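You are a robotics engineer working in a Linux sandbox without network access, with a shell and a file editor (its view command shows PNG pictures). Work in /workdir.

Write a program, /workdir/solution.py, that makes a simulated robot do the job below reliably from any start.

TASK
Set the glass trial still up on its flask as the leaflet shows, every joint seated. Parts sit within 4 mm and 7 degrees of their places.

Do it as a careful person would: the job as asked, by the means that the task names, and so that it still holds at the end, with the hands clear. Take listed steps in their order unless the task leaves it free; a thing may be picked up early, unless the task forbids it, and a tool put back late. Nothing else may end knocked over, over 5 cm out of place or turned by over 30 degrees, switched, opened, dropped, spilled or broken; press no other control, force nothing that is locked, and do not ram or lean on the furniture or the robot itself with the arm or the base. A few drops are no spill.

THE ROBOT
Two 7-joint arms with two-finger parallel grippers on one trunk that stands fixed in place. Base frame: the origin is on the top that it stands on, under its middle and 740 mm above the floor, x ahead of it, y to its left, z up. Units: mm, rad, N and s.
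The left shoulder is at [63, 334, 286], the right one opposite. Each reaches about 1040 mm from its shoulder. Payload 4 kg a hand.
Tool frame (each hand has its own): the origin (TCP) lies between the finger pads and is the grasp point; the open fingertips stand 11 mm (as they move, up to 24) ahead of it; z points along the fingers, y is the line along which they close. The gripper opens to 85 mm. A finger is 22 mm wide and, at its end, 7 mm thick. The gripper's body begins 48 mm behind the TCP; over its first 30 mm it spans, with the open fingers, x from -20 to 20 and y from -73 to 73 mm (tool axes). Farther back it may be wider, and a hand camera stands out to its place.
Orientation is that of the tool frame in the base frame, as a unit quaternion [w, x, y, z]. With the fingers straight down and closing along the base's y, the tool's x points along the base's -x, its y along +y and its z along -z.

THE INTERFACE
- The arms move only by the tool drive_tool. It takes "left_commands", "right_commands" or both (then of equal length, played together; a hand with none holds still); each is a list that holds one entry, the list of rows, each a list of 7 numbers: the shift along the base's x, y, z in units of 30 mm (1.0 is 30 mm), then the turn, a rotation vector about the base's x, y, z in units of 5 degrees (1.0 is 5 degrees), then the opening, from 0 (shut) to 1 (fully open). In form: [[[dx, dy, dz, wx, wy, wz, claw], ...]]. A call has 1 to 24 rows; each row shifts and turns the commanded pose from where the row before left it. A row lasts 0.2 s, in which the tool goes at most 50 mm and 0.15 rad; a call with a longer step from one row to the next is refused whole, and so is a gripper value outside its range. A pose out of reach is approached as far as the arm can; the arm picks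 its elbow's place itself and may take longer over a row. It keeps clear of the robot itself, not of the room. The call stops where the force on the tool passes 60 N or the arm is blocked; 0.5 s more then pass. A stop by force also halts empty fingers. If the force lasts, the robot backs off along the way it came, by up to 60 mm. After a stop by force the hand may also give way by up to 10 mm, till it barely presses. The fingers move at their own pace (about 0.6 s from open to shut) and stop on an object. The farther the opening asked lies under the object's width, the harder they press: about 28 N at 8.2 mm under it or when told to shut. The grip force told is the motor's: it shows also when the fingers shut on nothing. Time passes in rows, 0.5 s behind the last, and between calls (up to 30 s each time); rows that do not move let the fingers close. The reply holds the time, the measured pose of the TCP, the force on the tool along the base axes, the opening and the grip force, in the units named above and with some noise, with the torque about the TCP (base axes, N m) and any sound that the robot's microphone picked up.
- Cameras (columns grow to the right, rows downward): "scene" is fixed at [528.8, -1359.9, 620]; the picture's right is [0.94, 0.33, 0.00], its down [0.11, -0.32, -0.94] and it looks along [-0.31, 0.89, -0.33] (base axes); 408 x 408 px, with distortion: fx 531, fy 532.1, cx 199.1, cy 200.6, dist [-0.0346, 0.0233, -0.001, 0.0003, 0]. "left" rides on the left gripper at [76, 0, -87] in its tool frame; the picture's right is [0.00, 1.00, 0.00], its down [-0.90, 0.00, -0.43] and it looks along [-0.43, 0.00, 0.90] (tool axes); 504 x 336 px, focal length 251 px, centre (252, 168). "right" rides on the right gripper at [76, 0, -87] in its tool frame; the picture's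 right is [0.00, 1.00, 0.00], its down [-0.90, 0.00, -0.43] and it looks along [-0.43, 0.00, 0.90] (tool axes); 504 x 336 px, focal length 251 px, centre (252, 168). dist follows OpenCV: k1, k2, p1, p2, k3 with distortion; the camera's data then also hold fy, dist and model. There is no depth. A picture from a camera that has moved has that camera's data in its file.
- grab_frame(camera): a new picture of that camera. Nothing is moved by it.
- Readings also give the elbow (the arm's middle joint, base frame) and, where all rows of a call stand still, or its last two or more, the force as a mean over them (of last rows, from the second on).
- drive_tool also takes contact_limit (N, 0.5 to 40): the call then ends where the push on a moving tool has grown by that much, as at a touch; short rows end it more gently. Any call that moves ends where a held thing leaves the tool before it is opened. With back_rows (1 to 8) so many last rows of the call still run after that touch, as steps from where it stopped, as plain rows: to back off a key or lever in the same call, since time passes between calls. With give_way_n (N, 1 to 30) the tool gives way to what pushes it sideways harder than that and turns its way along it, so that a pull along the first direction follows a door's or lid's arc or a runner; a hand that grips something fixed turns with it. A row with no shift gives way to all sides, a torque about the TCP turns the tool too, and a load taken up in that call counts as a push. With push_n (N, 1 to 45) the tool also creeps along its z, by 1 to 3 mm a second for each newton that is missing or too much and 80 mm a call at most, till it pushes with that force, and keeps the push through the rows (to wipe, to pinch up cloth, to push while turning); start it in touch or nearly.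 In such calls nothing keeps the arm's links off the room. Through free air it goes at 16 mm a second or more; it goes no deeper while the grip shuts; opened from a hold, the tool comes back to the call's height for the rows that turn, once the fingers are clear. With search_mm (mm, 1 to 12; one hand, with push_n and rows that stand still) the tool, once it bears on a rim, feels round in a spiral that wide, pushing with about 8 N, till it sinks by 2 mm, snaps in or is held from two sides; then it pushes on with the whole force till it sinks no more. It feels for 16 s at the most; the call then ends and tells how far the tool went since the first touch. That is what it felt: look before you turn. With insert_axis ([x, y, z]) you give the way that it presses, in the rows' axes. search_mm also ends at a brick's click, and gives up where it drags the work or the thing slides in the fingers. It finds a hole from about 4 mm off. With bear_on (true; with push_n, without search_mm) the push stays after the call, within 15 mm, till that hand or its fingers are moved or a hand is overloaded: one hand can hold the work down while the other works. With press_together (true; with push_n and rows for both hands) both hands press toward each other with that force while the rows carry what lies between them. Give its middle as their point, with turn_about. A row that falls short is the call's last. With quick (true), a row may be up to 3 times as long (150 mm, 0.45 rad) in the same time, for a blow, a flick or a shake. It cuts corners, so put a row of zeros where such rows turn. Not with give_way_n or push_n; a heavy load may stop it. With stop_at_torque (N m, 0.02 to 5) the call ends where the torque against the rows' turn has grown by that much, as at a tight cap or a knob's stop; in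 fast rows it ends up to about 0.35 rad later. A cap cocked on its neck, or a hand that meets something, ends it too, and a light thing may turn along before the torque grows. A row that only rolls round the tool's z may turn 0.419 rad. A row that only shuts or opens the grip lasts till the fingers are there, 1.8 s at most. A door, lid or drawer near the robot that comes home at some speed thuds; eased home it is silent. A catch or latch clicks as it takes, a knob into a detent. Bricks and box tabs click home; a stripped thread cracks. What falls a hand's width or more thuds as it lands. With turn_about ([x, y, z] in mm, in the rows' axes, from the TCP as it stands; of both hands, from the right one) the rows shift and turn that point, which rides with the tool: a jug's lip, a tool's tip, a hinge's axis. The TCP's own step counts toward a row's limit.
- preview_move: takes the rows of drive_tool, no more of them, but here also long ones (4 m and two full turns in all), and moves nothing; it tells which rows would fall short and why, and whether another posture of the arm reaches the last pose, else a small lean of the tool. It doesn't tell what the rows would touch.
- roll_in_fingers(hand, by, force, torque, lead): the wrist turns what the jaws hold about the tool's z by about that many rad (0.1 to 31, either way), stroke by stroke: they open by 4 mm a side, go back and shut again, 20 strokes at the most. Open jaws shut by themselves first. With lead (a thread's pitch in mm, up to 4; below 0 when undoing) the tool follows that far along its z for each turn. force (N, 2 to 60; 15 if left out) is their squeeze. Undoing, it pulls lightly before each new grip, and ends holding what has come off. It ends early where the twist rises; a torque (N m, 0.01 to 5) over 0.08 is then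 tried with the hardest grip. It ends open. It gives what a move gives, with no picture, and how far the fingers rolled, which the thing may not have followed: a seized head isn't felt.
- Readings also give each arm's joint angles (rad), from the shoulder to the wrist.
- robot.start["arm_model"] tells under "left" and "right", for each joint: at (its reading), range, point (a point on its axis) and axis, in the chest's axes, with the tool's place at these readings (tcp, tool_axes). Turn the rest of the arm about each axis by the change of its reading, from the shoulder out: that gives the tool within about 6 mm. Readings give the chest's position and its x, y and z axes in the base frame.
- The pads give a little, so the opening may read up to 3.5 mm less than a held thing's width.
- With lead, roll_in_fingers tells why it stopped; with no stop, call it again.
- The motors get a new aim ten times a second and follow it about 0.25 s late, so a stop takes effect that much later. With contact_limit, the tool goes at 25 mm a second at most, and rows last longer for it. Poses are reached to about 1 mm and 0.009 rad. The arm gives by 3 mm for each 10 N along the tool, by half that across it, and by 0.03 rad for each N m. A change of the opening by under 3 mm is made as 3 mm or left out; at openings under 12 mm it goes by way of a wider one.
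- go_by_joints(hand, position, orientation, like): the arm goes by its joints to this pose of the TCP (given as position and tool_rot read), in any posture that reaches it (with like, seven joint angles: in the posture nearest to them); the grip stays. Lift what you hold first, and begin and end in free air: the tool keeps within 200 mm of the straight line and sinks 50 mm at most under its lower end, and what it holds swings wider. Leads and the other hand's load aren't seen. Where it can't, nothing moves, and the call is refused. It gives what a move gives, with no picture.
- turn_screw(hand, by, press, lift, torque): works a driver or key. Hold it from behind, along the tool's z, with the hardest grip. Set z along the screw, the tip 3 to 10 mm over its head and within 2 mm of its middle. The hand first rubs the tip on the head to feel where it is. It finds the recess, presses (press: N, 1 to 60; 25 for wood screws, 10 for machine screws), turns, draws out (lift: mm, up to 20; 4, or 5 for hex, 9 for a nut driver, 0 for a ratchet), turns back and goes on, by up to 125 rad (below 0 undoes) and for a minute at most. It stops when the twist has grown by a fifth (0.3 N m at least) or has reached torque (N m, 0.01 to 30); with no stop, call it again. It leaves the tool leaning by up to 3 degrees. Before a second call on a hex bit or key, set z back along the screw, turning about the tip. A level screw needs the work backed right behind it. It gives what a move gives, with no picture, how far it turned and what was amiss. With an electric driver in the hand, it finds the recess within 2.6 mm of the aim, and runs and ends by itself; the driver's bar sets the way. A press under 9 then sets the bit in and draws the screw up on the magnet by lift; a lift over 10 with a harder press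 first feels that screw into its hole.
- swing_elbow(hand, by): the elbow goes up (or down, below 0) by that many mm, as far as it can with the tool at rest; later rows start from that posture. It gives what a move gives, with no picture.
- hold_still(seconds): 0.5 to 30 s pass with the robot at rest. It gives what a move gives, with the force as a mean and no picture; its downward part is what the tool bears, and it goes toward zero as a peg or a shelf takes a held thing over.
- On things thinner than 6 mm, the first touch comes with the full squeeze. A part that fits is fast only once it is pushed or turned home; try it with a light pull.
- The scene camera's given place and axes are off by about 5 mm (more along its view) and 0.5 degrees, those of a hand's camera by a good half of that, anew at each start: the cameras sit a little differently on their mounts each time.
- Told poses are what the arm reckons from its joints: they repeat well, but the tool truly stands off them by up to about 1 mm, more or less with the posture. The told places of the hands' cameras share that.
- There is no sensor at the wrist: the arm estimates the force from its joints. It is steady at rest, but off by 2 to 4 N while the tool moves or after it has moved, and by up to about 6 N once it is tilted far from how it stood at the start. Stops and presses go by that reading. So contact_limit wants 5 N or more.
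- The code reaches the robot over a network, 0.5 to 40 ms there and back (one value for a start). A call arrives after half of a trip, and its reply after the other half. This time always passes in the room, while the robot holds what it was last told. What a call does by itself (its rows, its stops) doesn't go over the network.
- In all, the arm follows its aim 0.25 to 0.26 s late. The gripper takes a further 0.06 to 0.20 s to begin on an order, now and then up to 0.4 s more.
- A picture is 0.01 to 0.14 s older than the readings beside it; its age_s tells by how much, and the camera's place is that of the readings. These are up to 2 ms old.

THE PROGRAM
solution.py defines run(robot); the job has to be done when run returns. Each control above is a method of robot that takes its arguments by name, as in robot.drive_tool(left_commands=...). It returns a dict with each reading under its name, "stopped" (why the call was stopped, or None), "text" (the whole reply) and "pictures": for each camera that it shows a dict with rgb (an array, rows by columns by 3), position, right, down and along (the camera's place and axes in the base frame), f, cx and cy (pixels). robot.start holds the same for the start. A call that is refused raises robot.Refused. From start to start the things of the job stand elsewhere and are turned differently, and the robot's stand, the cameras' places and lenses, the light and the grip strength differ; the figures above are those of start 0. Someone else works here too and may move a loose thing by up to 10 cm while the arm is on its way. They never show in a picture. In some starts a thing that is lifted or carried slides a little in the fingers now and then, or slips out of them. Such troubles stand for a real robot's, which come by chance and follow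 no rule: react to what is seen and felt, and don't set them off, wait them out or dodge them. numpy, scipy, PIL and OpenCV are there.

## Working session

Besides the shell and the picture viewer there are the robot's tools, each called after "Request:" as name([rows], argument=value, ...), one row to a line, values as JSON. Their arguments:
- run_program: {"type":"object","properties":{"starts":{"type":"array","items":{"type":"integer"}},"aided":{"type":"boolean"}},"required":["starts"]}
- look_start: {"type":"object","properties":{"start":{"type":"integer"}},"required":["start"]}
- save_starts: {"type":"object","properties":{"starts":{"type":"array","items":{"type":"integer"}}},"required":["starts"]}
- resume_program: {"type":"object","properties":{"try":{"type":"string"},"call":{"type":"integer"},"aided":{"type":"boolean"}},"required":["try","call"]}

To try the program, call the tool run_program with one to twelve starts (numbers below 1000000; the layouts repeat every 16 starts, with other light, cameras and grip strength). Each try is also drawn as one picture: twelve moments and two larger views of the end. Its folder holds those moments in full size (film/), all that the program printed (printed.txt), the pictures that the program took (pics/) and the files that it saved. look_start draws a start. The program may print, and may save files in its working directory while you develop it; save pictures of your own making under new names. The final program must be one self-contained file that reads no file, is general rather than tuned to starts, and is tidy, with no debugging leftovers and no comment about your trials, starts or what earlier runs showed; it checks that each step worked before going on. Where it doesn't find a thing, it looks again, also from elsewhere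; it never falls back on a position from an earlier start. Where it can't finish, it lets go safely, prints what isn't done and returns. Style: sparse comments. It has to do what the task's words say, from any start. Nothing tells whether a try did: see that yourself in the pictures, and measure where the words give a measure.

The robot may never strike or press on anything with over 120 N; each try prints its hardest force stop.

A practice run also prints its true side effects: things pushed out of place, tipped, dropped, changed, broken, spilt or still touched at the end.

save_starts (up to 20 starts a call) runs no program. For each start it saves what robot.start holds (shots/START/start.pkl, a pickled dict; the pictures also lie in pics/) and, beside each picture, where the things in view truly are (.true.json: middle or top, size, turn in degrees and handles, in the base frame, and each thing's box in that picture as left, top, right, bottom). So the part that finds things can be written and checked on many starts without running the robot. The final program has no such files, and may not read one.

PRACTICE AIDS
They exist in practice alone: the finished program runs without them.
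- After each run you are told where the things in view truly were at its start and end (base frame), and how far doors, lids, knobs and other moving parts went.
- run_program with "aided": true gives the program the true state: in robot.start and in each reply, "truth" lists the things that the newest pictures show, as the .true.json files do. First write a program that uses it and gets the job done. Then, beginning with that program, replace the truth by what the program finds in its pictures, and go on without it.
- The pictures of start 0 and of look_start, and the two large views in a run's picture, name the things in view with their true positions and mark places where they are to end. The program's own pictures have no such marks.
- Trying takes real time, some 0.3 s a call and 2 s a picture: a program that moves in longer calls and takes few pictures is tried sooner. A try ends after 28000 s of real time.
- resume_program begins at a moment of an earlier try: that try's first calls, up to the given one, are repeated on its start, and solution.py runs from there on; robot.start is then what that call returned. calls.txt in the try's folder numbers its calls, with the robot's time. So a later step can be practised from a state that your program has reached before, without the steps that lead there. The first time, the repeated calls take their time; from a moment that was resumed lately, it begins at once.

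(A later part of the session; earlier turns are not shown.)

```bash
cd /workdir; sed -n 330,900p dev/core.py
```

```text
    return fit(showing(views, guess[:3, 3]), part.profile, guess, (2, 4, 4, 5, 5, 0), (part.height - part.length) / 2)


def search_lying(views, part, from_x):
    finds = [(where @ tipped, match) for tipped in map(lying, range(0, 360, 10))
             for where, match in search(views, moved(part.profile, tipped), part.width / 2 + 3, 1, from_x)]
    return [fit_lying(views, part, where) for where, _ in sorted(finds, key=lambda find: -find[1])[:3]]


# Moving

PARKED_JOINTS = [0, -0.45, 1.3, 1.75, 0.45, 1.55, -1.0]
WORKING_JOINTS = [0.8, 0.15, 0, 1.7, 0, 1.3, -0.8]


def rows_between(start, end, claw, step=40, turn_step=7.5):
    shift, turn = end[:3, 3] - start[:3, 3], turn_of(end @ np.linalg.inv(start))
    count = int(np.ceil(max(np.linalg.norm(shift) / step, np.linalg.norm(turn) / turn_step, 1)))
    return [[float(value) for value in (*(shift / count / 30), *(turn / count / 5), claw)]] * count


class Hand:
    def __init__(self, robot):
        self.robot, self.reply = robot, robot.start
        self.aim, self.claw = self.tool, 1.0
        self.mount = np.eye(4)

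    @property
    def tool(self):
        w, *xyz = self.reply['left_tool_rot']
        return pose(self.reply['left_position'], np.degrees(Rotation.from_quat([*xyz, w]).as_rotvec()))

    @property
    def width(self):
        return self.reply['left_gripper_width']

    def go_by_joints(self, side, target, like):
        *xyz, w = Rotation.from_matrix(target[:3, :3]).as_quat().tolist()
        goal = dict(hand=side, position=target[:3, 3].tolist(), orientation=[w, *xyz], like=like)
        up_and_aside = [0, 1 if side == 'left' else -1, 1, 0, 0, 0, 1]
        for _ in range(4):
            with suppress(self.robot.Refused):
                self.reply = self.robot.go_by_joints(**goal)
                self.aim = self.tool
                if np.linalg.norm(target[:3, 3] - self.reply[f'{side}_position']) < 20:
                    return
            self.robot.drive_tool(**{f'{side}_commands': [[up_and_aside] * 2]})
        raise Trouble(f'the {side} arm found no way to its place')

    def park_other_arm(self):
        start = self.robot.start
        model = start['arm_model']['right']
        chest, target = np.eye(4), np.eye(4)
        chest[:3] = np.c_[np.transpose(start['chest axes']), start['chest position']]
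        target[:3] = np.c_[np.transpose(model['tool_axes']), model['tcp']]
        for angle, at, point, axis in list(zip(PARKED_JOINTS, model['at'], model['point'], model['axis']))[::-1]:
            target = pose(point, np.degrees(angle - at) * np.array(axis)) @ pose(np.negative(point)) @ target
        self.go_by_joints('right', chest @ target, PARKED_JOINTS)

    def drive(self, rows, **limits):
        for first in range(0, len(rows), 24):
            self.reply = self.robot.drive_tool(left_commands=[rows[first:first + 24]], **limits)
            if self.reply['stopped']:
                break

    def try_move(self, target, step=40, **limits):
        self.drive(rows_between(self.aim, target, self.claw, step), **limits)
        miss = np.linalg.inv(target) @ self.tool
        arrived = not self.reply['stopped'] and distance(target, self.tool) < 4 and np.linalg.norm(turn_of(miss)) < 3
        # Half of a small miss is taken as drift of the commanded pose, the rest as noise.
        self.aim = target @ pose(miss[:3, 3] / 2, turn_of(miss) / 2) if arrived else self.tool
        return arrived

    def move(self, target, step=40):
        if not self.try_move(target, step):
            raise Trouble(self.reply['stopped'] or 'the arm fell short')

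    def reaches(self, targets):
        legs = zip([self.aim] + targets, targets)
        rows = [row for start, end in legs for row in rows_between(start, end, self.claw, 1e4, 360)]
        return 'left hand would fall short' not in self.robot.preview_move(left_commands=[rows])

    def set_opening(self, width):
        self.claw = width / 85
        self.drive(rows_between(self.aim, self.aim, self.claw))
        self.aim = self.tool

    def press(self):
        """Pushes down with about 10 N, by the arm's own give, and eases off."""
        low = raised(self.aim, -5)
        self.drive(rows_between(self.aim, low, self.claw, 1.5) + rows_between(low, self.aim, self.claw, 2.5))
        self.aim = self.tool

    def look(self):
        return View(self.robot.grab_frame(camera='left')['pictures']['left'], self.mount)

    def look_from(self, position, yaw, tilt):
        self.try_move(tool_pose(position, yaw, tilt))
        return self.look()


# The job

SURVEYS = [[((250, 110, 290), -180, 18), ((250, -90, 290), -180, 18),
            ((250, -260, 260), -160, 25), ((270, -380, 230), -135, 40)],
           [((300, -330, 240), -150, 30), ((300, -160, 270), -180, 25),
            ((300, 20, 270), -180, 25), ((280, 220, 290), -180, 15)]]
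BENCH_SURVEY = [((300, -250, 290), -180, -5), ((300, -450, 270), -135, 0),
                ((300, -50, 290), -180, -5), ((300, 150, 290), -180, -5)]


class Job:
    def __init__(self, robot):
        self.hand = Hand(robot)
        self.flask = None
        self.places = {}
        self.seated = set()
        self.fallen = set()
        self.holding = None
        self.holes = {}
        self.held = None  # the held part's frame in the tool's, less its spin
        self.grip_width = 0
        self.spin = 0
        self.misses = 0

    def seat_of(self, part):
        if isinstance(part.seat, Part):
            return upright(self.places[part.seat][:3, 3] + (0, 0, part.seat.height), yaw_of(self.flask))
        return self.flask @ pose(part.seat)

    def on_flask(self, where):
        return distance(where, self.flask, 2) < 60

    @property
    def ceiling(self):
        tops = [where[2, 3] + part.height for part, where in self.places.items() if self.on_flask(where)]
        return max(tops, default=CENTRE_NECK[2])

    @property
    def lane(self):
        """The x at which the hand travels along the bench, in front of the racks and the flask."""
        return self.flask[0, 3] + 125

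    @property
    def grip_tilt(self):
        return np.degrees(np.arccos(np.clip(-self.held[2, 2], -1, 1)))

    def rise(self):
        """Brings the fingertips above all that stands on the flask."""
        self.hand.try_move(raised(self.hand.aim, max(self.ceiling + 42 - self.hand.aim[2, 3], 0)))

    def clear_out(self):
        """Brings the hand up and out to the lane."""
        hand = self.hand
        x, y, z = hand.aim[:3, 3]
        near_flask = distance(hand.aim, self.flask, 2) < 110
        height = max(z, self.ceiling + 42 if near_flask else 190)
        if height > z + 1:
            hand.try_move(raised(hand.aim, height - z), 20)
        if x < self.lane - 10:
            aside = 0 if near_flask else np.clip(self.flask[1, 3] - y, -50, 50)
            hand.try_move(placed(hand.aim, (self.lane, y + aside, height)))

    def survey(self, stations):
        self.hand.claw = 1.0
        return [self.hand.look_from(*station) for station in stations]

    def find_flask(self):
        """The camera is not calibrated yet, so each picture is searched by itself."""
        for stations in SURVEYS:
            views = self.survey(stations)
            finds = []
            for view in views:
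                for where, _ in search([view], CLAMPED_NECK, 0, 1):
                    where = fit_spin([view], CLAMPED_NECK, SIDE_NECKS + CONTROL_BOX, where, 180)
                    finds.append(fit([view], CLAMPED_NECK + SIDE_NECKS, where, (3, 3, 3, 0, 0, 2)))
            where, match = max(finds, key=lambda find: find[1], default=(None, 0))
            if match > SEEN and self.calibrate(upright((*where[:2, 3], 0), yaw_of(where))):
                return views
        raise Trouble('the flask was not found')

    def calibrate(self, flask):
        """Finds the flask's exact place and the camera's seat on its mount from the necks, seen from four sides."""
        views = [self.hand.look_from(apply(flask, CENTRE_NECK) + (0, 0, height), yaw, tilt) for height, yaw, tilt
                 in ((55, WORKING_YAW, 25), (65, WORKING_YAW, 0), (55, -180, 20), (65, -230, 0))]

        def misfit(x):
            errors = []
            for view in views:
                view.camera = view.told @ pose(x[:3], x[3:6])
            for view, neck, pixel in sightings:
                errors.extend(view.pixels(apply(flask @ upright(x[6:9], x[9]), neck)) - pixel)
            return np.r_[errors, x / (3, 3, 6, 0.3, 0.3, 0.3, 20, 20, 0.5, 20)]

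        for doubt in ((7, 7, 5, 0, 0, 3), (4, 4, 2, 0, 0, 2)):
            sightings = []
            for view in views:
                rough, _ = fit([view], CLAMPED_NECK + SIDE_NECKS, flask, doubt)
                for neck in NECKS:
                    where, match = fit([view], rim(0), rough @ pose(neck), (1.5, 1.5, 0, 0, 0, 0))
                    if match > SEEN:
                        sightings.append((view, neck, view.pixels(where[:3, 3])))
            x = least_squares(misfit, np.zeros(10), loss='cauchy').x
            agreeing = (abs(misfit(x)[:-10]).reshape(-1, 2).max(1) < 1.5).sum()
            flask = upright((*apply(flask, x[6:9])[:2], 0), yaw_of(flask) + x[9])
        self.hand.mount, self.flask = pose(x[:3], x[3:6]), flask
        return agreeing >= 8

    def find_parts(self, views):
        for view in views:
            view.camera = view.told @ self.hand.mount
        finds = [(match, part, where) for part in LEAFLET_ORDER if part not in self.places
                 for where, match in search(views, part.shown, part.rack)]
        for match, part, where in sorted(finds, key=lambda find: -find[0]):
            taken = any(distance(where, other, 2) < 25 for other in self.places.values())
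            if match > SEEN and part not in self.places and not taken and not self.on_flask(where):
                self.note_standing(part, where, views)
                self.holes[part] = placed(self.flask, where[:3, 3])

    def note_standing(self, part, where, views):
        where = where @ upright(yaw=yaw_of(self.flask))
        if part.marks:
            where = fit_spin(showing(views, where[:3, 3]), part.shown, part.marks, where, part.period / 2)
        self.places[part] = where

    def find_fallen(self, part):
        """Looks for the part, standing or lying, on the bare bench in front of the racks."""
        self.clear_out()
        views, from_x = self.survey(BENCH_SURVEY), self.lane - 50
        finds = search(views, part.shown, part.length, 3, from_x) + search_lying(views, part, from_x)
        where, match = max(finds, key=lambda find: find[1], default=(None, 0))
        if match > CLEAR:
            self.fallen.add(part)
            self.places[part] = where
            if stands(where):
                self.note_standing(part, where, views)

    def locate(self, part):
        if part in self.holes and part not in self.places:
            self.find_fallen(part)
        for stations in SURVEYS:
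            if part not in self.places:
                self.clear_out()
                self.find_parts(self.survey(stations))
        if part not in self.places:
            raise Trouble(f'the {part.name} was not found')

    def grasp_pose(self, part, yaw, tilt):
        where = self.places[part]
        return tool_pose(apply(where, (0, 0, part.grip)), yaw_of(where) + yaw, tilt) @ pose((0, 0, -8))

    def choose_grasp(self, part):
        """The sockets have eight flats, so the yaw changes by eighths of a turn."""
        to_go = 45 * round((yaw_of(self.flask) - yaw_of(self.places[part])) / 45)
        yaw = to_go + np.clip(part.yaw - wrap(to_go, part.period), MIDDLE_YAW - 45, MIDDLE_YAW + 45)
        for margin, turn, tilt in product((8, 0), (0, -45, 45, -90), part.tilts):
            grasp = self.grasp_pose(part, yaw + turn, tilt)
            around = [pose(np.multiply(margin, way)) @ grasp for way in ((-1, -1, 0), (-1, 1, 0), (0, 0, -1))]
            if self.hand.reaches([placed(grasp, self.hand.aim[:3, 3]), raised(grasp, part.length + 36), *around]):
                return yaw + turn, tilt
        raise Trouble('it is out of reach')

    def confirm(self, part, where, match):
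        if match < SEEN:
            del self.places[part]
            raise Trouble('it is not where it was seen')
        self.places[part] = where

    def clasp(self, part, target, slack=3):
        """Comes down on the part and shuts the fingers on it."""
        hand = self.hand
        if not hand.try_move(target, 10, contact_limit=10):
            raise Trouble('the fingers met something on the way down')
        hand.set_opening(0)
        self.grip_width = hand.width
        if abs(self.grip_width - part.width) > slack:
            hand.set_opening(part.width + 22)
            if self.grip_width < 2:
                del self.places[part]
            raise Trouble('the grip is not right')
        where = self.places.pop(part)
        self.holding, self.misses = part, 0
        self.spin = -yaw_of(np.linalg.inv(where) @ hand.tool)
        self.held = np.linalg.inv(hand.tool) @ where @ upright(yaw=-self.spin)
        self.held[1, 3] = 0

    def grasp(self, part):
        hand = self.hand
        self.clear_out()
        x, y, _ = self.places[part][:3, 3]
        height = self.ceiling + 42 if self.on_flask(self.places[part]) else 200
        hand.claw = (part.width + 22) / 85
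        hand.try_move(tool_pose((self.lane, max(y, self.flask[1, 3] - 140), height), WORKING_YAW, 0))
        choice = self.choose_grasp(part)
        above = raised(self.grasp_pose(part, *choice), 50)
        if above[2, 3] < height - 10:
            hand.try_move(placed(above, (x + 20, y + np.clip(hand.aim[1, 3] - y, -40, 40), height)))
        hand.move(above)
        view = hand.look()
        self.confirm(part, *fit([view], part.shown, self.places[part], (3, 3, 0, 0, 0, 0)))
        if part.marks:
            self.places[part] = fit_spin([view], part.shown, part.marks, self.places[part], 9)
        if distance(self.places[part], self.holes[part]) < 10:
            self.holes[part] = placed(self.flask, self.places[part][:3, 3])
        target = self.grasp_pose(part, *choice)
        hand.move(raised(target, 30))
        self.clasp(part, target)

    def look_down(self, part):
        self.clear_out()
        x, y, _ = self.places[part][:3, 3]
        view = self.hand.look_from((max(x - 20, self.lane), max(y, -330), 190), -180, 0)
        self.confirm(part, *fit_lying([view], part, self.places[part]))
        return self.places[part]

    def clasp_lying(self, part, grasp, slack=3):
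        """Takes the grasp just so high that the fingertips clear the bench."""
        opening = part.width + 13
        self.hand.claw = opening / 85
        up = (0, 0, 1) - grasp[2, 1] * grasp[:3, 1]
        height = 2 + abs(grasp[2, :3]) @ (11, opening / 2 + 7, 23)
        grasp = pose(up / up[2] * (height - grasp[2, 3])) @ grasp
        above = pose(115 * up) @ grasp
        self.hand.move(above)
        self.clasp(part, grasp, slack)
        self.carry(above @ self.held, 10)

    def lay_out(self, part):
        """Takes a lying part by its outer end and lays it lengthwise where there is room."""
        hand, where = self.hand, self.look_down(part)
        x, y, _ = point = apply(where, (0, 0, part.lying_grip - 4 if where[0, 2] > -0.3 else -14))
        lean = min((y + 300) / 4.5, 0), 20 if x < self.lane + 8 else 0, 0  # for reach, and away from the racks
        across = tool_pose((0, 0, 0), wrap(heading_of(where), 180) - 180, 0)
        self.clasp_lying(part, pose(point, lean) @ across, 0.4 * part.width)
        laid = pose((self.lane + 50, self.flask[1, 3] + 250, where[2, 3] + 1)) @ lying(-90)
        target = laid @ upright(yaw=180 * round(self.spin / 180))
        self.clear_out()
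        hand.try_move(tool_pose((*laid[:2, 3], 190), -180, 0), 25)
        self.carry(raised(target, 40))
        self.carry(target, 10, contact_limit=8)
        self.open_up(laid)

    def pick_up(self, part):
        """Takes a lying part from its top end, so that it sits in the fingers as if it had stood."""
        self.lay_out(part)
        hand, where = self.hand, self.look_down(part)
        if abs(heading_of(where) + 90) > 25:
            raise Trouble('it rolled away')
        grasp = tool_pose(apply(where, (0, 0, part.lying_grip)), heading_of(where), -58) @ pose((0, 0, -8))
        self.clasp_lying(part, grasp)
        self.spin = -part.yaw
        if part.marks:
            where = hand.tool @ self.held
            turned = fit_spin([hand.look()], part.shown, part.marks, where, part.period / 2)
            self.spin = yaw_of(np.linalg.inv(where) @ turned)

    def open_up(self, place):
        part = self.holding
        self.hand.set_opening(part.width + 10)
        self.holding, self.misses = None, 0
        self.places[part] = place
        self.hand.try_move(raised(self.hand.aim, 45), 15)

    def release(self, socket):
        self.hand.press()
        self.open_up(socket)

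    def carry(self, target, step=40, **limits):
        """Moves the held part's frame to the target."""
        hand, part = self.hand, self.holding
        hand.try_move(target @ np.linalg.inv(self.held), step, **limits)
        if hand.width < self.grip_width - 3.5:
            self.holding, self.misses = None, 0
            if self.on_flask(hand.tool):
                self.places[part] = self.seat_of(part)  # the first place to look
            raise Trouble('it slipped out of the fingers')

    def inspect(self):
        """Measures, over the bare bench, how the part sits in the fingers."""
        hand, part = self.hand, self.holding
        self.clear_out()
        spot = self.lane + 30 + 20 * (self.misses % 3), self.flask[1, 3] - 50, part.length + 115
        self.carry(upright(spot, WORKING_YAW))
        view = hand.look()
        solids = part.shown + part.stem
        marks = moved(part.marks, upright(yaw=self.spin))
        where, match = fit([view], solids + marks, hand.tool @ self.held, (3, 0.8, 3, 1, 3, 0), part.grip)
        if self.misses:
            far, far_match = fit([view], solids + marks, hand.tool @ self.held, (9, 0.8, 9, 2, 12, 0), part.grip)
            if far_match > max(match + 0.04, SEEN):
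                where, match = far, far_match
        if match < FAINT:
            raise Trouble('it is not seen clearly in the fingers')
        self.held = np.linalg.inv(hand.tool) @ where
        if part.marks:
            turned = fit_spin([view], solids, part.marks, where @ upright(yaw=self.spin), 30)
            self.spin = wrap(yaw_of(turned) - yaw_of(where))
            off_flat = wrap(self.spin + WORKING_YAW, 45)
            if part is not COLD_FINGER and abs(off_flat) < 5:
                self.spin -= off_flat
        return self.crown_in_hand(view)

    def crown_in_hand(self, view):
        where, _ = fit([view], self.holding.crown, self.hand.tool @ self.held, (0, 1, 3, 0, 0, 0))
        return np.linalg.inv(self.hand.tool) @ where

    def insert(self, socket):
        hand, part = self.hand, self.holding
        crown = self.inspect()
        on_flask = self.on_flask(socket)
        yaw = MIDDLE_YAW + np.clip(wrap(-self.spin - MIDDLE_YAW, part.period), -58, 58)
        seat = socket @ upright(yaw=WORKING_YAW if on_flask and not part.marks else yaw)
        over = raised(seat, part.length + 14 + (self.ceiling - seat[2, 3] if on_flask else 40))
        self.carry(placed(over, (self.lane + 20, *over[1:3, 3])))
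        self.carry(over)
        self.carry(raised(seat, part.length + 6), 20)
        if distance(self.crown_in_hand(hand.look()), crown) > 1.3:
            self.carry(over, 20)
            raise Trouble('it slid in the fingers')
        self.carry(raised(seat, -6), 5, contact_limit=8)
        height = (hand.tool @ self.held)[2, 3]
        if abs(height - seat[2, 3]) > 3:
            hand.try_move(raised(hand.aim, over[2, 3] - height), 10)
            raise Trouble('it did not go home')
        self.release(seat @ upright(yaw=self.spin) if part.marks else socket)

    def check_seated(self, part):
        hand, seat = self.hand, self.seat_of(part)
        views = [hand.look()]
        where, match = fit(views, part.crown, self.places[part], (2, 2, 0, 0, 0, 0))
        if part.marks or match < SEEN:
            self.rise()
            views.append(hand.look_from((*apply(seat, (30, 0, 0))[:2], hand.aim[2, 3]), yaw_of(seat) - 180, 25))
            where, match = fit(views, part.crown, self.places[part], (2, 2, 0, 0, 0, 0))
        if match < FAINT:
            del self.places[part]
            raise Trouble('it is not in its socket')
        if part.marks:
            where = fit_spin(views, part.shown, part.marks, where, part.period / 2 if part in self.fallen else 30)
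        self.places[part] = where
        if distance(where, seat) > 3 or abs(wrap(yaw_of(where) - yaw_of(seat), part.period)) > 3.5:
            raise Trouble('it sits askew')

    def set_up(self, part):
        for _ in range(14):
            if not self.holding and self.misses > 3:
                break
            if not self.holding:
                self.locate(part)
            try:
                if not self.holding and not stands(self.places[part]):
                    self.pick_up(part)
                if self.holding and (self.misses % 4 == 3 or self.grip_tilt > max(part.tilts) + 5):
                    self.insert(self.holes[part])  # back to the rack, for a fresh grip
                if not self.holding:
                    self.grasp(part)
                    self.hand.move(raised(self.hand.aim, part.length + 12), 10)
                self.insert(self.seat_of(part))
                self.check_seated(part)
                self.seated.add(part)
                return
            except Trouble as trouble:
                self.misses += 1
                print(f'{part.name}: {trouble}')
        raise Trouble(f'the {part.name} could not be seated')

    def square_up(self, part):
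        """Twists a round part in its socket, eased up a little so that it doesn't drag the part under it along."""
        hand, seat = self.hand, self.places[part]
        station = tool_pose(apply(seat, (-20, 30, 80)), yaw_of(seat) - 180, 40)
        for _ in range(5):
            self.rise()
            hand.try_move(raised(station, 24))
            hand.try_move(station)
            spin = SPIN_GAUGES[part](hand.look(), seat)
            if abs(spin) <= 3:
                return
            print(f'{part.name}: it is turned by {spin:.0f} degrees')
            self.places[part] = seat @ upright(yaw=spin)
            with suppress(Trouble):
                self.grasp(part)
                gripped = hand.tool @ self.held
                for lift, turn in (4, 0), (4, -spin), (0, -spin):
                    self.carry(gripped @ upright((0, 0, lift), turn), 2)
                self.release(seat)
            self.places[part] = seat
        self.seated.discard(part)

    def check_whole(self):
        """Looks from the front whether the top of each stack stands where seated joints put it."""
        self.clear_out()
        facing = yaw_of(self.flask) - 180
        views = self.survey([(apply(self.flask, (120, 40 * side, 280)), facing + 15 * side, 40) for side in (-1, 1)])
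        for part in THERMOMETER, STOPPER, COLD_FINGER:
            seat = self.seat_of(part)
            where, match = fit(views, part.crown + part.marks, seat, (1, 2, 2, 0, 0, 0))
            if match < FAINT or distance(where, seat) > 4:
                self.seated.discard(part)

    def let_go(self):
        """Puts a held part back in its rack, or failing that lays it on the bench, and draws the hand away."""
        hand = self.hand
        if self.holding:
            with suppress(Trouble):
                self.insert(self.holes[self.holding])
        if self.holding:
            self.clear_out()
            leaning = tool_pose((self.lane + 30, self.flask[1, 3] + 150, hand.aim[2, 3]), WORKING_YAW, -45)
            hand.try_move(leaning)
            hand.try_move(placed(leaning, (*leaning[:2, 3], 30)), 10, contact_limit=8)
            hand.set_opening(50)
        if self.flask is not None:
            self.clear_out()


def run(robot):
    job = Job(robot)
    try:
        job.hand.park_other_arm()
        job.hand.go_by_joints('left', tool_pose(*SURVEYS[0][0]), WORKING_JOINTS)
        job.find_parts(job.find_flask())
        for part in LEAFLET_ORDER:
            job.set_up(part)
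            if part in SPIN_GAUGES:
                job.square_up(part)
        job.check_whole()
    except (Trouble, robot.Refused) as trouble:
        print(f'Stopped: {trouble}')
    with suppress(robot.Refused):
        job.let_go()
    missing = [part.name for part in LEAFLET_ORDER if part not in job.seated]
    print('Not done: ' + ', '.join(missing) if missing else 'The still is set up.')
```

```bash
cd /workdir; cp dev/core.py solution.py; python3 -m pyflakes solution.py 2>&1 | head; python3 -c "import ast;ast.parse(open('solution.py').read())"; md5sum solution.py; grep -n "open(\|truth\|pickle" solution.py; wc -l solution.py; cat dev/sum.py | head -50
```

```text
python3.13: No module named pyflakes
bce85f08938d7eb145f74615c82bfe52  solution.py
861 solution.py
import sys,glob,re
for f in sorted(glob.glob(f'/workdir/runs/{sys.argv[1]}_start*/log.txt'),key=lambda f:int(re.findall(r'start(\d+)',f)[0])):
    part=''; o=[]
    for l in open(f):
        if l.startswith('====='): part=l[6:].strip()[-8:]
        if l.startswith('!!') or 'REFUSED' in l or 'heard' in l or ('stopped' in l and not re.search(r'insert|pick|grasp',l)): o.append(part+': '+l.strip()[:150])
        m=re.search(r'fit inspect.*moved \[(.*?)\]',l)
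        if m and sum(float(x)**2 for x in m[1].split())>2.8**2: o.append(part+' JUMP '+m[1])
    print(f.split('/')[-2],*o,sep='\n    ')
```

Request:
run_program(starts=[108,109,110,111,112,113,114,115,116,117,118,119])

```text
start 108: the program ran to its end; ended at 253 s after 202 calls; force stops 0; side effects: none; picture: runs/038_start108/film.png
truly, at the start (base frame, mm): packed column middle [165.0, 137.0, 66.0], turned 90.0 degrees; still head middle [171.0, -371.0, 68.0], turned 90.0 degrees; cold finger middle [165.0, 5.0, 51.0], turned 90.0 degrees; thermometer adapter middle [165.0, 71.0, 52.0], turned 90.0 degrees; thermometer middle [165.0, -502.0, 81.0], turned 90.0 degrees; feed funnel middle [167.0, -437.0, 76.0], turned 90.0 degrees; stopper middle [165.0, -305.0, 49.0], turned 90.0 degrees
truly, at the end (base frame, mm): packed column middle [115.0, -150.0, 156.0], turned 90.0 degrees; still head middle [121.0, -150.0, 214.0], turned 91.0 degrees; cold finger middle [115.0, -150.0, 257.0], turned 90.0 degrees; thermometer adapter middle [116.0, -191.0, 138.0], turned 90.0 degrees; thermometer middle [116.0, -191.0, 148.0], turned 90.0 degrees; feed funnel middle [117.0, -110.0, 162.0], turned 93.0 degrees; stopper middle [115.0, -111.0, 211.0], turned 91.0 degrees; trial still leaflet middle [-155.0, -345.0, 133.0], turned 78.0 degrees
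The still is set up.

start 109: the program ran to its end; ended at 249 s after 202 calls; force stops 0; side effects: none; picture: runs/038_start109/film.png
truly, at the start (base frame, mm): packed column middle [165.0, 137.0, 66.0], turned 90.0 degrees; still head middle [171.0, -371.0, 68.0], turned 90.0 degrees; cold finger middle [165.0, 5.0, 51.0], turned 90.0 degrees; thermometer adapter middle [165.0, 71.0, 52.0], turned 90.0 degrees; thermometer middle [165.0, -502.0, 81.0], turned 90.0 degrees; feed funnel middle [166.0, -437.0, 76.0], turned 90.0 degrees; stopper middle [165.0, -305.0, 49.0], turned 90.0 degrees
truly, at the end (base frame, mm): packed column middle [115.0, -150.0, 156.0], turned 90.0 degrees; still head middle [122.0, -150.0, 214.0], turned 90.0 degrees; cold finger middle [116.0, -150.0, 257.0], turned 90.0 degrees; thermometer adapter middle [116.0, -190.0, 138.0], turned 90.0 degrees; thermometer middle [116.0, -190.0, 148.0], turned 90.0 degrees; feed funnel middle [116.0, -110.0, 162.0], turned 91.0 degrees; stopper middle [115.0, -110.0, 211.0], turned 90.0 degrees; trial still leaflet middle [-182.0, -410.0, 133.0], turned 87.0 degrees
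The still is set up.

start 110: the program ran to its end; ended at 244 s after 202 calls; force stops 0; side effects: none; picture: runs/038_start110/film.png
truly, at the start (base frame, mm): packed column middle [165.0, 137.0, 66.0], turned 90.0 degrees; still head middle [171.0, -371.0, 68.0], turned 90.0 degrees; cold finger middle [165.0, 5.0, 51.0], turned 90.0 degrees; thermometer adapter middle [165.0, 71.0, 52.0], turned 90.0 degrees; thermometer middle [165.0, -502.0, 81.0], turned 90.0 degrees; feed funnel middle [166.0, -437.0, 76.0], turned 90.0 degrees; stopper middle [165.0, -305.0, 49.0], turned 90.0 degrees
truly, at the end (base frame, mm): packed column middle [115.0, -150.0, 156.0], turned 90.0 degrees; still head middle [121.0, -150.0, 214.0], turned 90.0 degrees; cold finger middle [115.0, -150.0, 257.0], turned 89.0 degrees; thermometer adapter middle [115.0, -191.0, 138.0], turned 90.0 degrees; thermometer middle [115.0, -191.0, 148.0], turned 90.0 degrees; feed funnel middle [117.0, -110.0, 162.0], turned 93.0 degrees; stopper middle [115.0, -111.0, 211.0], turned 90.0 degrees; trial still leaflet middle [-166.0, -432.0, 133.0], turned 85.0 degrees
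The still is set up.

start 111: the program ran to its end; ended at 319 s after 255 calls; force stops 0; side effects: none; picture: runs/038_start111/film.png
truly, at the start (base frame, mm): packed column middle [165.0, 137.0, 66.0], turned 90.0 degrees; still head middle [171.0, -371.0, 68.0], turned 90.0 degrees; cold finger middle [165.0, 5.0, 51.0], turned 90.0 degrees; thermometer adapter middle [165.0, 71.0, 52.0], turned 90.0 degrees; thermometer middle [165.0, -502.0, 81.0], turned 90.0 degrees; feed funnel middle [166.0, -437.0, 76.0], turned 90.0 degrees; stopper middle [165.0, -305.0, 49.0], turned 90.0 degrees
truly, at the end (base frame, mm): packed column middle [115.0, -150.0, 156.0], turned 89.0 degrees; still head middle [121.0, -150.0, 214.0], turned 90.0 degrees; cold finger middle [116.0, -150.0, 257.0], turned 90.0 degrees; thermometer adapter middle [116.0, -191.0, 138.0], turned 90.0 degrees; thermometer middle [116.0, -191.0, 148.0], turned 90.0 degrees; feed funnel middle [117.0, -110.0, 162.0], turned 91.0 degrees; stopper middle [115.0, -110.0, 211.0], turned 90.0 degrees; trial still leaflet middle [-154.0, -407.0, 133.0], turned 90.0 degrees
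stopper: it is turned by -12 degrees
still head: it did not go home
still head: it slid in the fingers
still head: it slid in the fingers
still head: it did not go home
The still is set up.

start 112: the program ran to its end; ended at 284 s after 226 calls; force stops 0; side effects: none; picture: runs/038_start112/film.png
truly, at the start (base frame, mm): packed column middle [165.0, 137.0, 66.0], turned 90.0 degrees; still head middle [171.0, -371.0, 68.0], turned 90.0 degrees; cold finger middle [165.0, 5.0, 51.0], turned 90.0 degrees; thermometer adapter middle [165.0, 71.0, 52.0], turned 90.0 degrees; thermometer middle [165.0, -502.0, 81.0], turned 90.0 degrees; feed funnel middle [166.0, -437.0, 76.0], turned 90.0 degrees; stopper middle [165.0, -305.0, 49.0], turned 90.0 degrees
truly, at the end (base frame, mm): packed column middle [115.0, -150.0, 156.0], turned 90.0 degrees; still head middle [121.0, -151.0, 214.0], turned 90.0 degrees; cold finger middle [115.0, -150.0, 257.0], turned 88.0 degrees; thermometer adapter middle [115.0, -191.0, 138.0], turned 90.0 degrees; thermometer middle [115.0, -192.0, 148.0], turned 87.0 degrees; feed funnel middle [117.0, -110.0, 162.0], turned 90.0 degrees; stopper middle [115.0, -110.0, 211.0], turned 90.0 degrees; trial still leaflet middle [-173.0, -340.0, 133.0], turned 87.0 degrees
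feed funnel: it slid in the fingers
feed funnel: it slid in the fingers
still head: it slid in the fingers
The still is set up.

start 113: the program ran to its end; ended at 252 s after 202 calls; force stops 0; side effects: none; picture: runs/038_start113/film.png
truly, at the start (base frame, mm): packed column middle [165.0, 137.0, 66.0], turned 90.0 degrees; still head middle [171.0, -371.0, 68.0], turned 90.0 degrees; cold finger middle [165.0, 5.0, 51.0], turned 90.0 degrees; thermometer adapter middle [165.0, 71.0, 52.0], turned 90.0 degrees; thermometer middle [165.0, -502.0, 81.0], turned 90.0 degrees; feed funnel middle [167.0, -437.0, 76.0], turned 90.0 degrees; stopper middle [165.0, -305.0, 49.0], turned 90.0 degrees
truly, at the end (base frame, mm): packed column middle [115.0, -150.0, 156.0], turned 90.0 degrees; still head middle [122.0, -151.0, 214.0], turned 90.0 degrees; cold finger middle [116.0, -150.0, 257.0], turned 89.0 degrees; thermometer adapter middle [116.0, -190.0, 138.0], turned 90.0 degrees; thermometer middle [116.0, -190.0, 148.0], turned 90.0 degrees; feed funnel middle [117.0, -110.0, 162.0], turned 91.0 degrees; stopper middle [116.0, -110.0, 211.0], turned 90.0 degrees; trial still leaflet middle [-160.0, -483.0, 133.0], turned 97.0 degrees
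The still is set up.

start 114: the program ran to its end; ended at 258 s after 210 calls; force stops 0; side effects: none; picture: runs/038_start114/film.png
truly, at the start (base frame, mm): packed column middle [165.0, 137.0, 66.0], turned 90.0 degrees; still head middle [171.0, -371.0, 68.0], turned 90.0 degrees; cold finger middle [165.0, 5.0, 51.0], turned 90.0 degrees; thermometer adapter middle [165.0, 71.0, 52.0], turned 90.0 degrees; thermometer middle [165.0, -502.0, 81.0], turned 90.0 degrees; feed funnel middle [167.0, -437.0, 76.0], turned 90.0 degrees; stopper middle [165.0, -305.0, 49.0], turned 90.0 degrees
truly, at the end (base frame, mm): packed column middle [115.0, -150.0, 156.0], turned 90.0 degrees; still head middle [122.0, -150.0, 214.0], turned 90.0 degrees; cold finger middle [116.0, -150.0, 257.0], turned 89.0 degrees; thermometer adapter middle [116.0, -191.0, 138.0], turned 90.0 degrees; thermometer middle [116.0, -191.0, 148.0], turned 90.0 degrees; feed funnel middle [116.0, -110.0, 162.0], turned 89.0 degrees; stopper middle [115.0, -110.0, 211.0], turned 91.0 degrees; trial still leaflet middle [-162.0, -324.0, 133.0], turned 86.0 degrees
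feed funnel: it slid in the fingers
The still is set up.

start 115: the program ran to its end; ended at 266 s after 210 calls; force stops 0; side effects: none; picture: runs/038_start115/film.png
truly, at the start (base frame, mm): packed column middle [165.0, 137.0, 66.0], turned 90.0 degrees; still head middle [171.0, -371.0, 68.0], turned 90.0 degrees; cold finger middle [165.0, 5.0, 51.0], turned 90.0 degrees; thermometer adapter middle [165.0, 71.0, 52.0], turned 90.0 degrees; thermometer middle [165.0, -502.0, 81.0], turned 90.0 degrees; feed funnel middle [166.0, -437.0, 76.0], turned 90.0 degrees; stopper middle [165.0, -305.0, 49.0], turned 90.0 degrees
truly, at the end (base frame, mm): packed column middle [115.0, -150.0, 156.0], turned 90.0 degrees; still head middle [122.0, -150.0, 214.0], turned 90.0 degrees; cold finger middle [116.0, -149.0, 257.0], turned 90.0 degrees; thermometer adapter middle [115.0, -191.0, 138.0], turned 90.0 degrees; thermometer middle [115.0, -191.0, 148.0], turned 90.0 degrees; feed funnel middle [117.0, -110.0, 162.0], turned 91.0 degrees; stopper middle [115.0, -110.0, 211.0], turned 90.0 degrees; trial still leaflet middle [-149.0, -338.0, 133.0], turned 102.0 degrees
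still head: it slid in the fingers
The still is set up.

start 116: the program ran to its end; ended at 262 s after 202 calls; force stops 0; side effects: none; picture: runs/038_start116/film.png
truly, at the start (base frame, mm): packed column middle [165.0, 137.0, 66.0], turned 90.0 degrees; still head middle [171.0, -371.0, 68.0], turned 90.0 degrees; cold finger middle [165.0, 5.0, 51.0], turned 90.0 degrees; thermometer adapter middle [165.0, 71.0, 52.0], turned 90.0 degrees; thermometer middle [165.0, -502.0, 81.0], turned 90.0 degrees; feed funnel middle [166.0, -437.0, 76.0], turned 90.0 degrees; stopper middle [165.0, -305.0, 49.0], turned 90.0 degrees
truly, at the end (base frame, mm): packed column middle [115.0, -150.0, 156.0], turned 90.0 degrees; still head middle [122.0, -150.0, 214.0], turned 90.0 degrees; cold finger middle [116.0, -150.0, 257.0], turned 91.0 degrees; thermometer adapter middle [115.0, -191.0, 138.0], turned 90.0 degrees; thermometer middle [116.0, -191.0, 148.0], turned 90.0 degrees; feed funnel middle [117.0, -110.0, 162.0], turned 91.0 degrees; stopper middle [115.0, -111.0, 211.0], turned 90.0 degrees; trial still leaflet middle [-154.0, -435.0, 133.0], turned 79.0 degrees
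The still is set up.

start 117: the program ran to its end; ended at 237 s after 202 calls; force stops 0; side effects: none; picture: runs/038_start117/film.png
truly, at the start (base frame, mm): packed column middle [165.0, 137.0, 66.0], turned 90.0 degrees; still head middle [171.0, -371.0, 68.0], turned 90.0 degrees; cold finger middle [165.0, 5.0, 51.0], turned 90.0 degrees; thermometer adapter middle [165.0, 71.0, 52.0], turned 90.0 degrees; thermometer middle [165.0, -502.0, 81.0], turned 90.0 degrees; feed funnel middle [166.0, -437.0, 76.0], turned 90.0 degrees; stopper middle [165.0, -305.0, 49.0], turned 90.0 degrees
truly, at the end (base frame, mm): packed column middle [115.0, -150.0, 156.0], turned 90.0 degrees; still head middle [121.0, -150.0, 214.0], turned 90.0 degrees; cold finger middle [116.0, -150.0, 257.0], turned 91.0 degrees; thermometer adapter middle [115.0, -190.0, 138.0], turned 91.0 degrees; thermometer middle [115.0, -190.0, 148.0], turned 90.0 degrees; feed funnel middle [117.0, -110.0, 162.0], turned 90.0 degrees; stopper middle [115.0, -110.0, 211.0], turned 90.0 degrees; trial still leaflet middle [-166.0, -361.0, 133.0], turned 85.0 degrees
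The still is set up.

start 118: the program ran to its end; ended at 300 s after 240 calls; force stops 0; side effects: none; picture: runs/038_start118/film.png
truly, at the start (base frame, mm): packed column middle [165.0, 137.0, 66.0], turned 90.0 degrees; still head middle [171.0, -371.0, 68.0], turned 90.0 degrees; cold finger middle [165.0, 5.0, 51.0], turned 90.0 degrees; thermometer adapter middle [165.0, 71.0, 52.0], turned 90.0 degrees; thermometer middle [165.0, -502.0, 81.0], turned 90.0 degrees; feed funnel middle [166.0, -437.0, 76.0], turned 90.0 degrees; stopper middle [165.0, -305.0, 49.0], turned 90.0 degrees; trial still leaflet middle [-112.0, -494.0, 133.0], turned 86.0 degrees
truly, at the end (base frame, mm): packed column middle [115.0, -150.0, 156.0], turned 90.0 degrees; still head middle [122.0, -150.0, 214.0], turned 90.0 degrees; cold finger middle [116.0, -150.0, 257.0], turned 90.0 degrees; thermometer adapter middle [115.0, -189.0, 138.0], turned 90.0 degrees; thermometer middle [115.0, -189.0, 148.0], turned 90.0 degrees; feed funnel middle [117.0, -110.0, 162.0], turned 90.0 degrees; stopper middle [115.0, -110.0, 211.0], turned 61.0 degrees; trial still leaflet middle [-112.0, -494.0, 133.0], turned 86.0 degrees
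thermometer: it is turned by 11 degrees
stopper: it is turned by 11 degrees
The still is set up.

start 119: the program ran to its end; ended at 254 s after 202 calls; force stops 0; side effects: none; picture: runs/038_start119/film.png
truly, at the start (base frame, mm): still head middle [171.0, -371.0, 68.0], turned 90.0 degrees; cold finger middle [165.0, 5.0, 51.0], turned 90.0 degrees; thermometer adapter middle [165.0, 71.0, 52.0], turned 90.0 degrees; thermometer middle [165.0, -502.0, 81.0], turned 90.0 degrees; feed funnel middle [166.0, -437.0, 76.0], turned 90.0 degrees; stopper middle [165.0, -305.0, 49.0], turned 90.0 degrees
truly, at the end (base frame, mm): packed column middle [115.0, -150.0, 156.0], turned 90.0 degrees; still head middle [122.0, -150.0, 214.0], turned 91.0 degrees; cold finger middle [116.0, -150.0, 257.0], turned 90.0 degrees; thermometer adapter middle [115.0, -191.0, 138.0], turned 90.0 degrees; thermometer middle [116.0, -191.0, 148.0], turned 90.0 degrees; feed funnel middle [117.0, -110.0, 162.0], turned 90.0 degrees; stopper middle [115.0, -111.0, 211.0], turned 91.0 degrees; trial still leaflet middle [-107.0, -441.0, 133.0], turned 88.0 degrees
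The still is set up.
```

```bash
cd /workdir; grep -H "turned by" runs/0[2-3]*/printed.txt | grep -v "runs/03[3-7]" | sed 's/runs\///;s/\/printed.txt//' | tail -60; ls runs/038_start118 runs/038_start118/pics | head -80
```

```text
021_start62:thermometer: it is turned by -6 degrees
021_start62:stopper: it is turned by -10 degrees
021_start63:thermometer: it is turned by -19 degrees
021_start63:stopper: it is turned by -12 degrees
021_start64:thermometer: it is turned by 7 degrees
021_start64:stopper: it is turned by -15 degrees
021_start65:thermometer: it is turned by 21 degrees
021_start65:stopper: it is turned by -10 degrees
021_start66:thermometer: it is turned by 12 degrees
021_start66:stopper: it is turned by 7 degrees
021_start67:thermometer: it is turned by 25 degrees
021_start67:stopper: it is turned by -7 degrees
021_start72:thermometer: it is turned by 22 degrees
021_start72:stopper: it is turned by 8 degrees
021_start74:stopper: it is turned by -5 degrees
021_start79:thermometer: it is turned by 9 degrees
021_start79:stopper: it is turned by 12 degrees
021_start80:thermometer: it is turned by -9 degrees
021_start80:stopper: it is turned by 9 degrees
021_start81:thermometer: it is turned by 13 degrees
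021_start81:stopper: it is turned by 12 degrees
021_start83:thermometer: it is turned by -15 degrees
021_start83:stopper: it is turned by -6 degrees
022_start90:stopper: it is turned by 14 degrees
022_start91:stopper: it is turned by -10 degrees
022_start92:stopper: it is turned by 9 degrees
022_start95:stopper: it is turned by 11 degrees
023_start103:thermometer: it is turned by -12 degrees
023_start103:stopper: it is turned by -9 degrees
023_start97:thermometer: it is turned by 7 degrees
031_start1:thermometer: it is turned by -16 degrees
031_start1:thermometer: it is turned by 37 degrees
031_start1:thermometer: it is turned by -8 degrees
031_start1:thermometer: it is turned by 4 degrees
031_start1:thermometer: it is turned by 11 degrees
031_start1:stopper: it is turned by -13 degrees
032_start5:stopper: it is turned by -9 degrees
038_start111:stopper: it is turned by -12 degrees
038_start118:thermometer: it is turned by 11 degrees
038_start118:stopper: it is turned by 11 degrees
runs/038_start118:
calls.txt
film
film.png
pics
printed.txt
solution.py

runs/038_start118/pics:
000_left.json
000_left.png
000_right.json
000_right.png
000_scene.json
000_scene.png
005_left.json
005_left.png
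007_left.json
007_left.png
009_left.json
009_left.png
012_left.json
012_left.png
014_left.json
014_left.png
017_left.json
017_left.png
019_left.json
019_left.png
021_left.json
021_left.png
029_left.json
029_left.png
039_left.json
039_left.png
043_left.json
043_left.png
049_left.json
049_left.png
056_left.json
056_left.png
065_left.json
065_left.png
070_left.json
070_left.png
076_left.json
076_left.png
081_left.json
081_left.png
089_left.json
089_left.png
104_left.json
104_left.png
112_left.json
112_left.png
121_left.json
121_left.png
126_left.json
126_left.png
132_left.json
132_left.png
135_left.json
135_left.png
142_left.json
142_left.png
151_left.json
151_left.png
155_left.json
155_left.png
161_left.json
161_left.png
165_left.json
165_left.png
171_left.json
171_left.png
185_left.json
185_left.png
192_left.json
192_left.png
201_left.json
```

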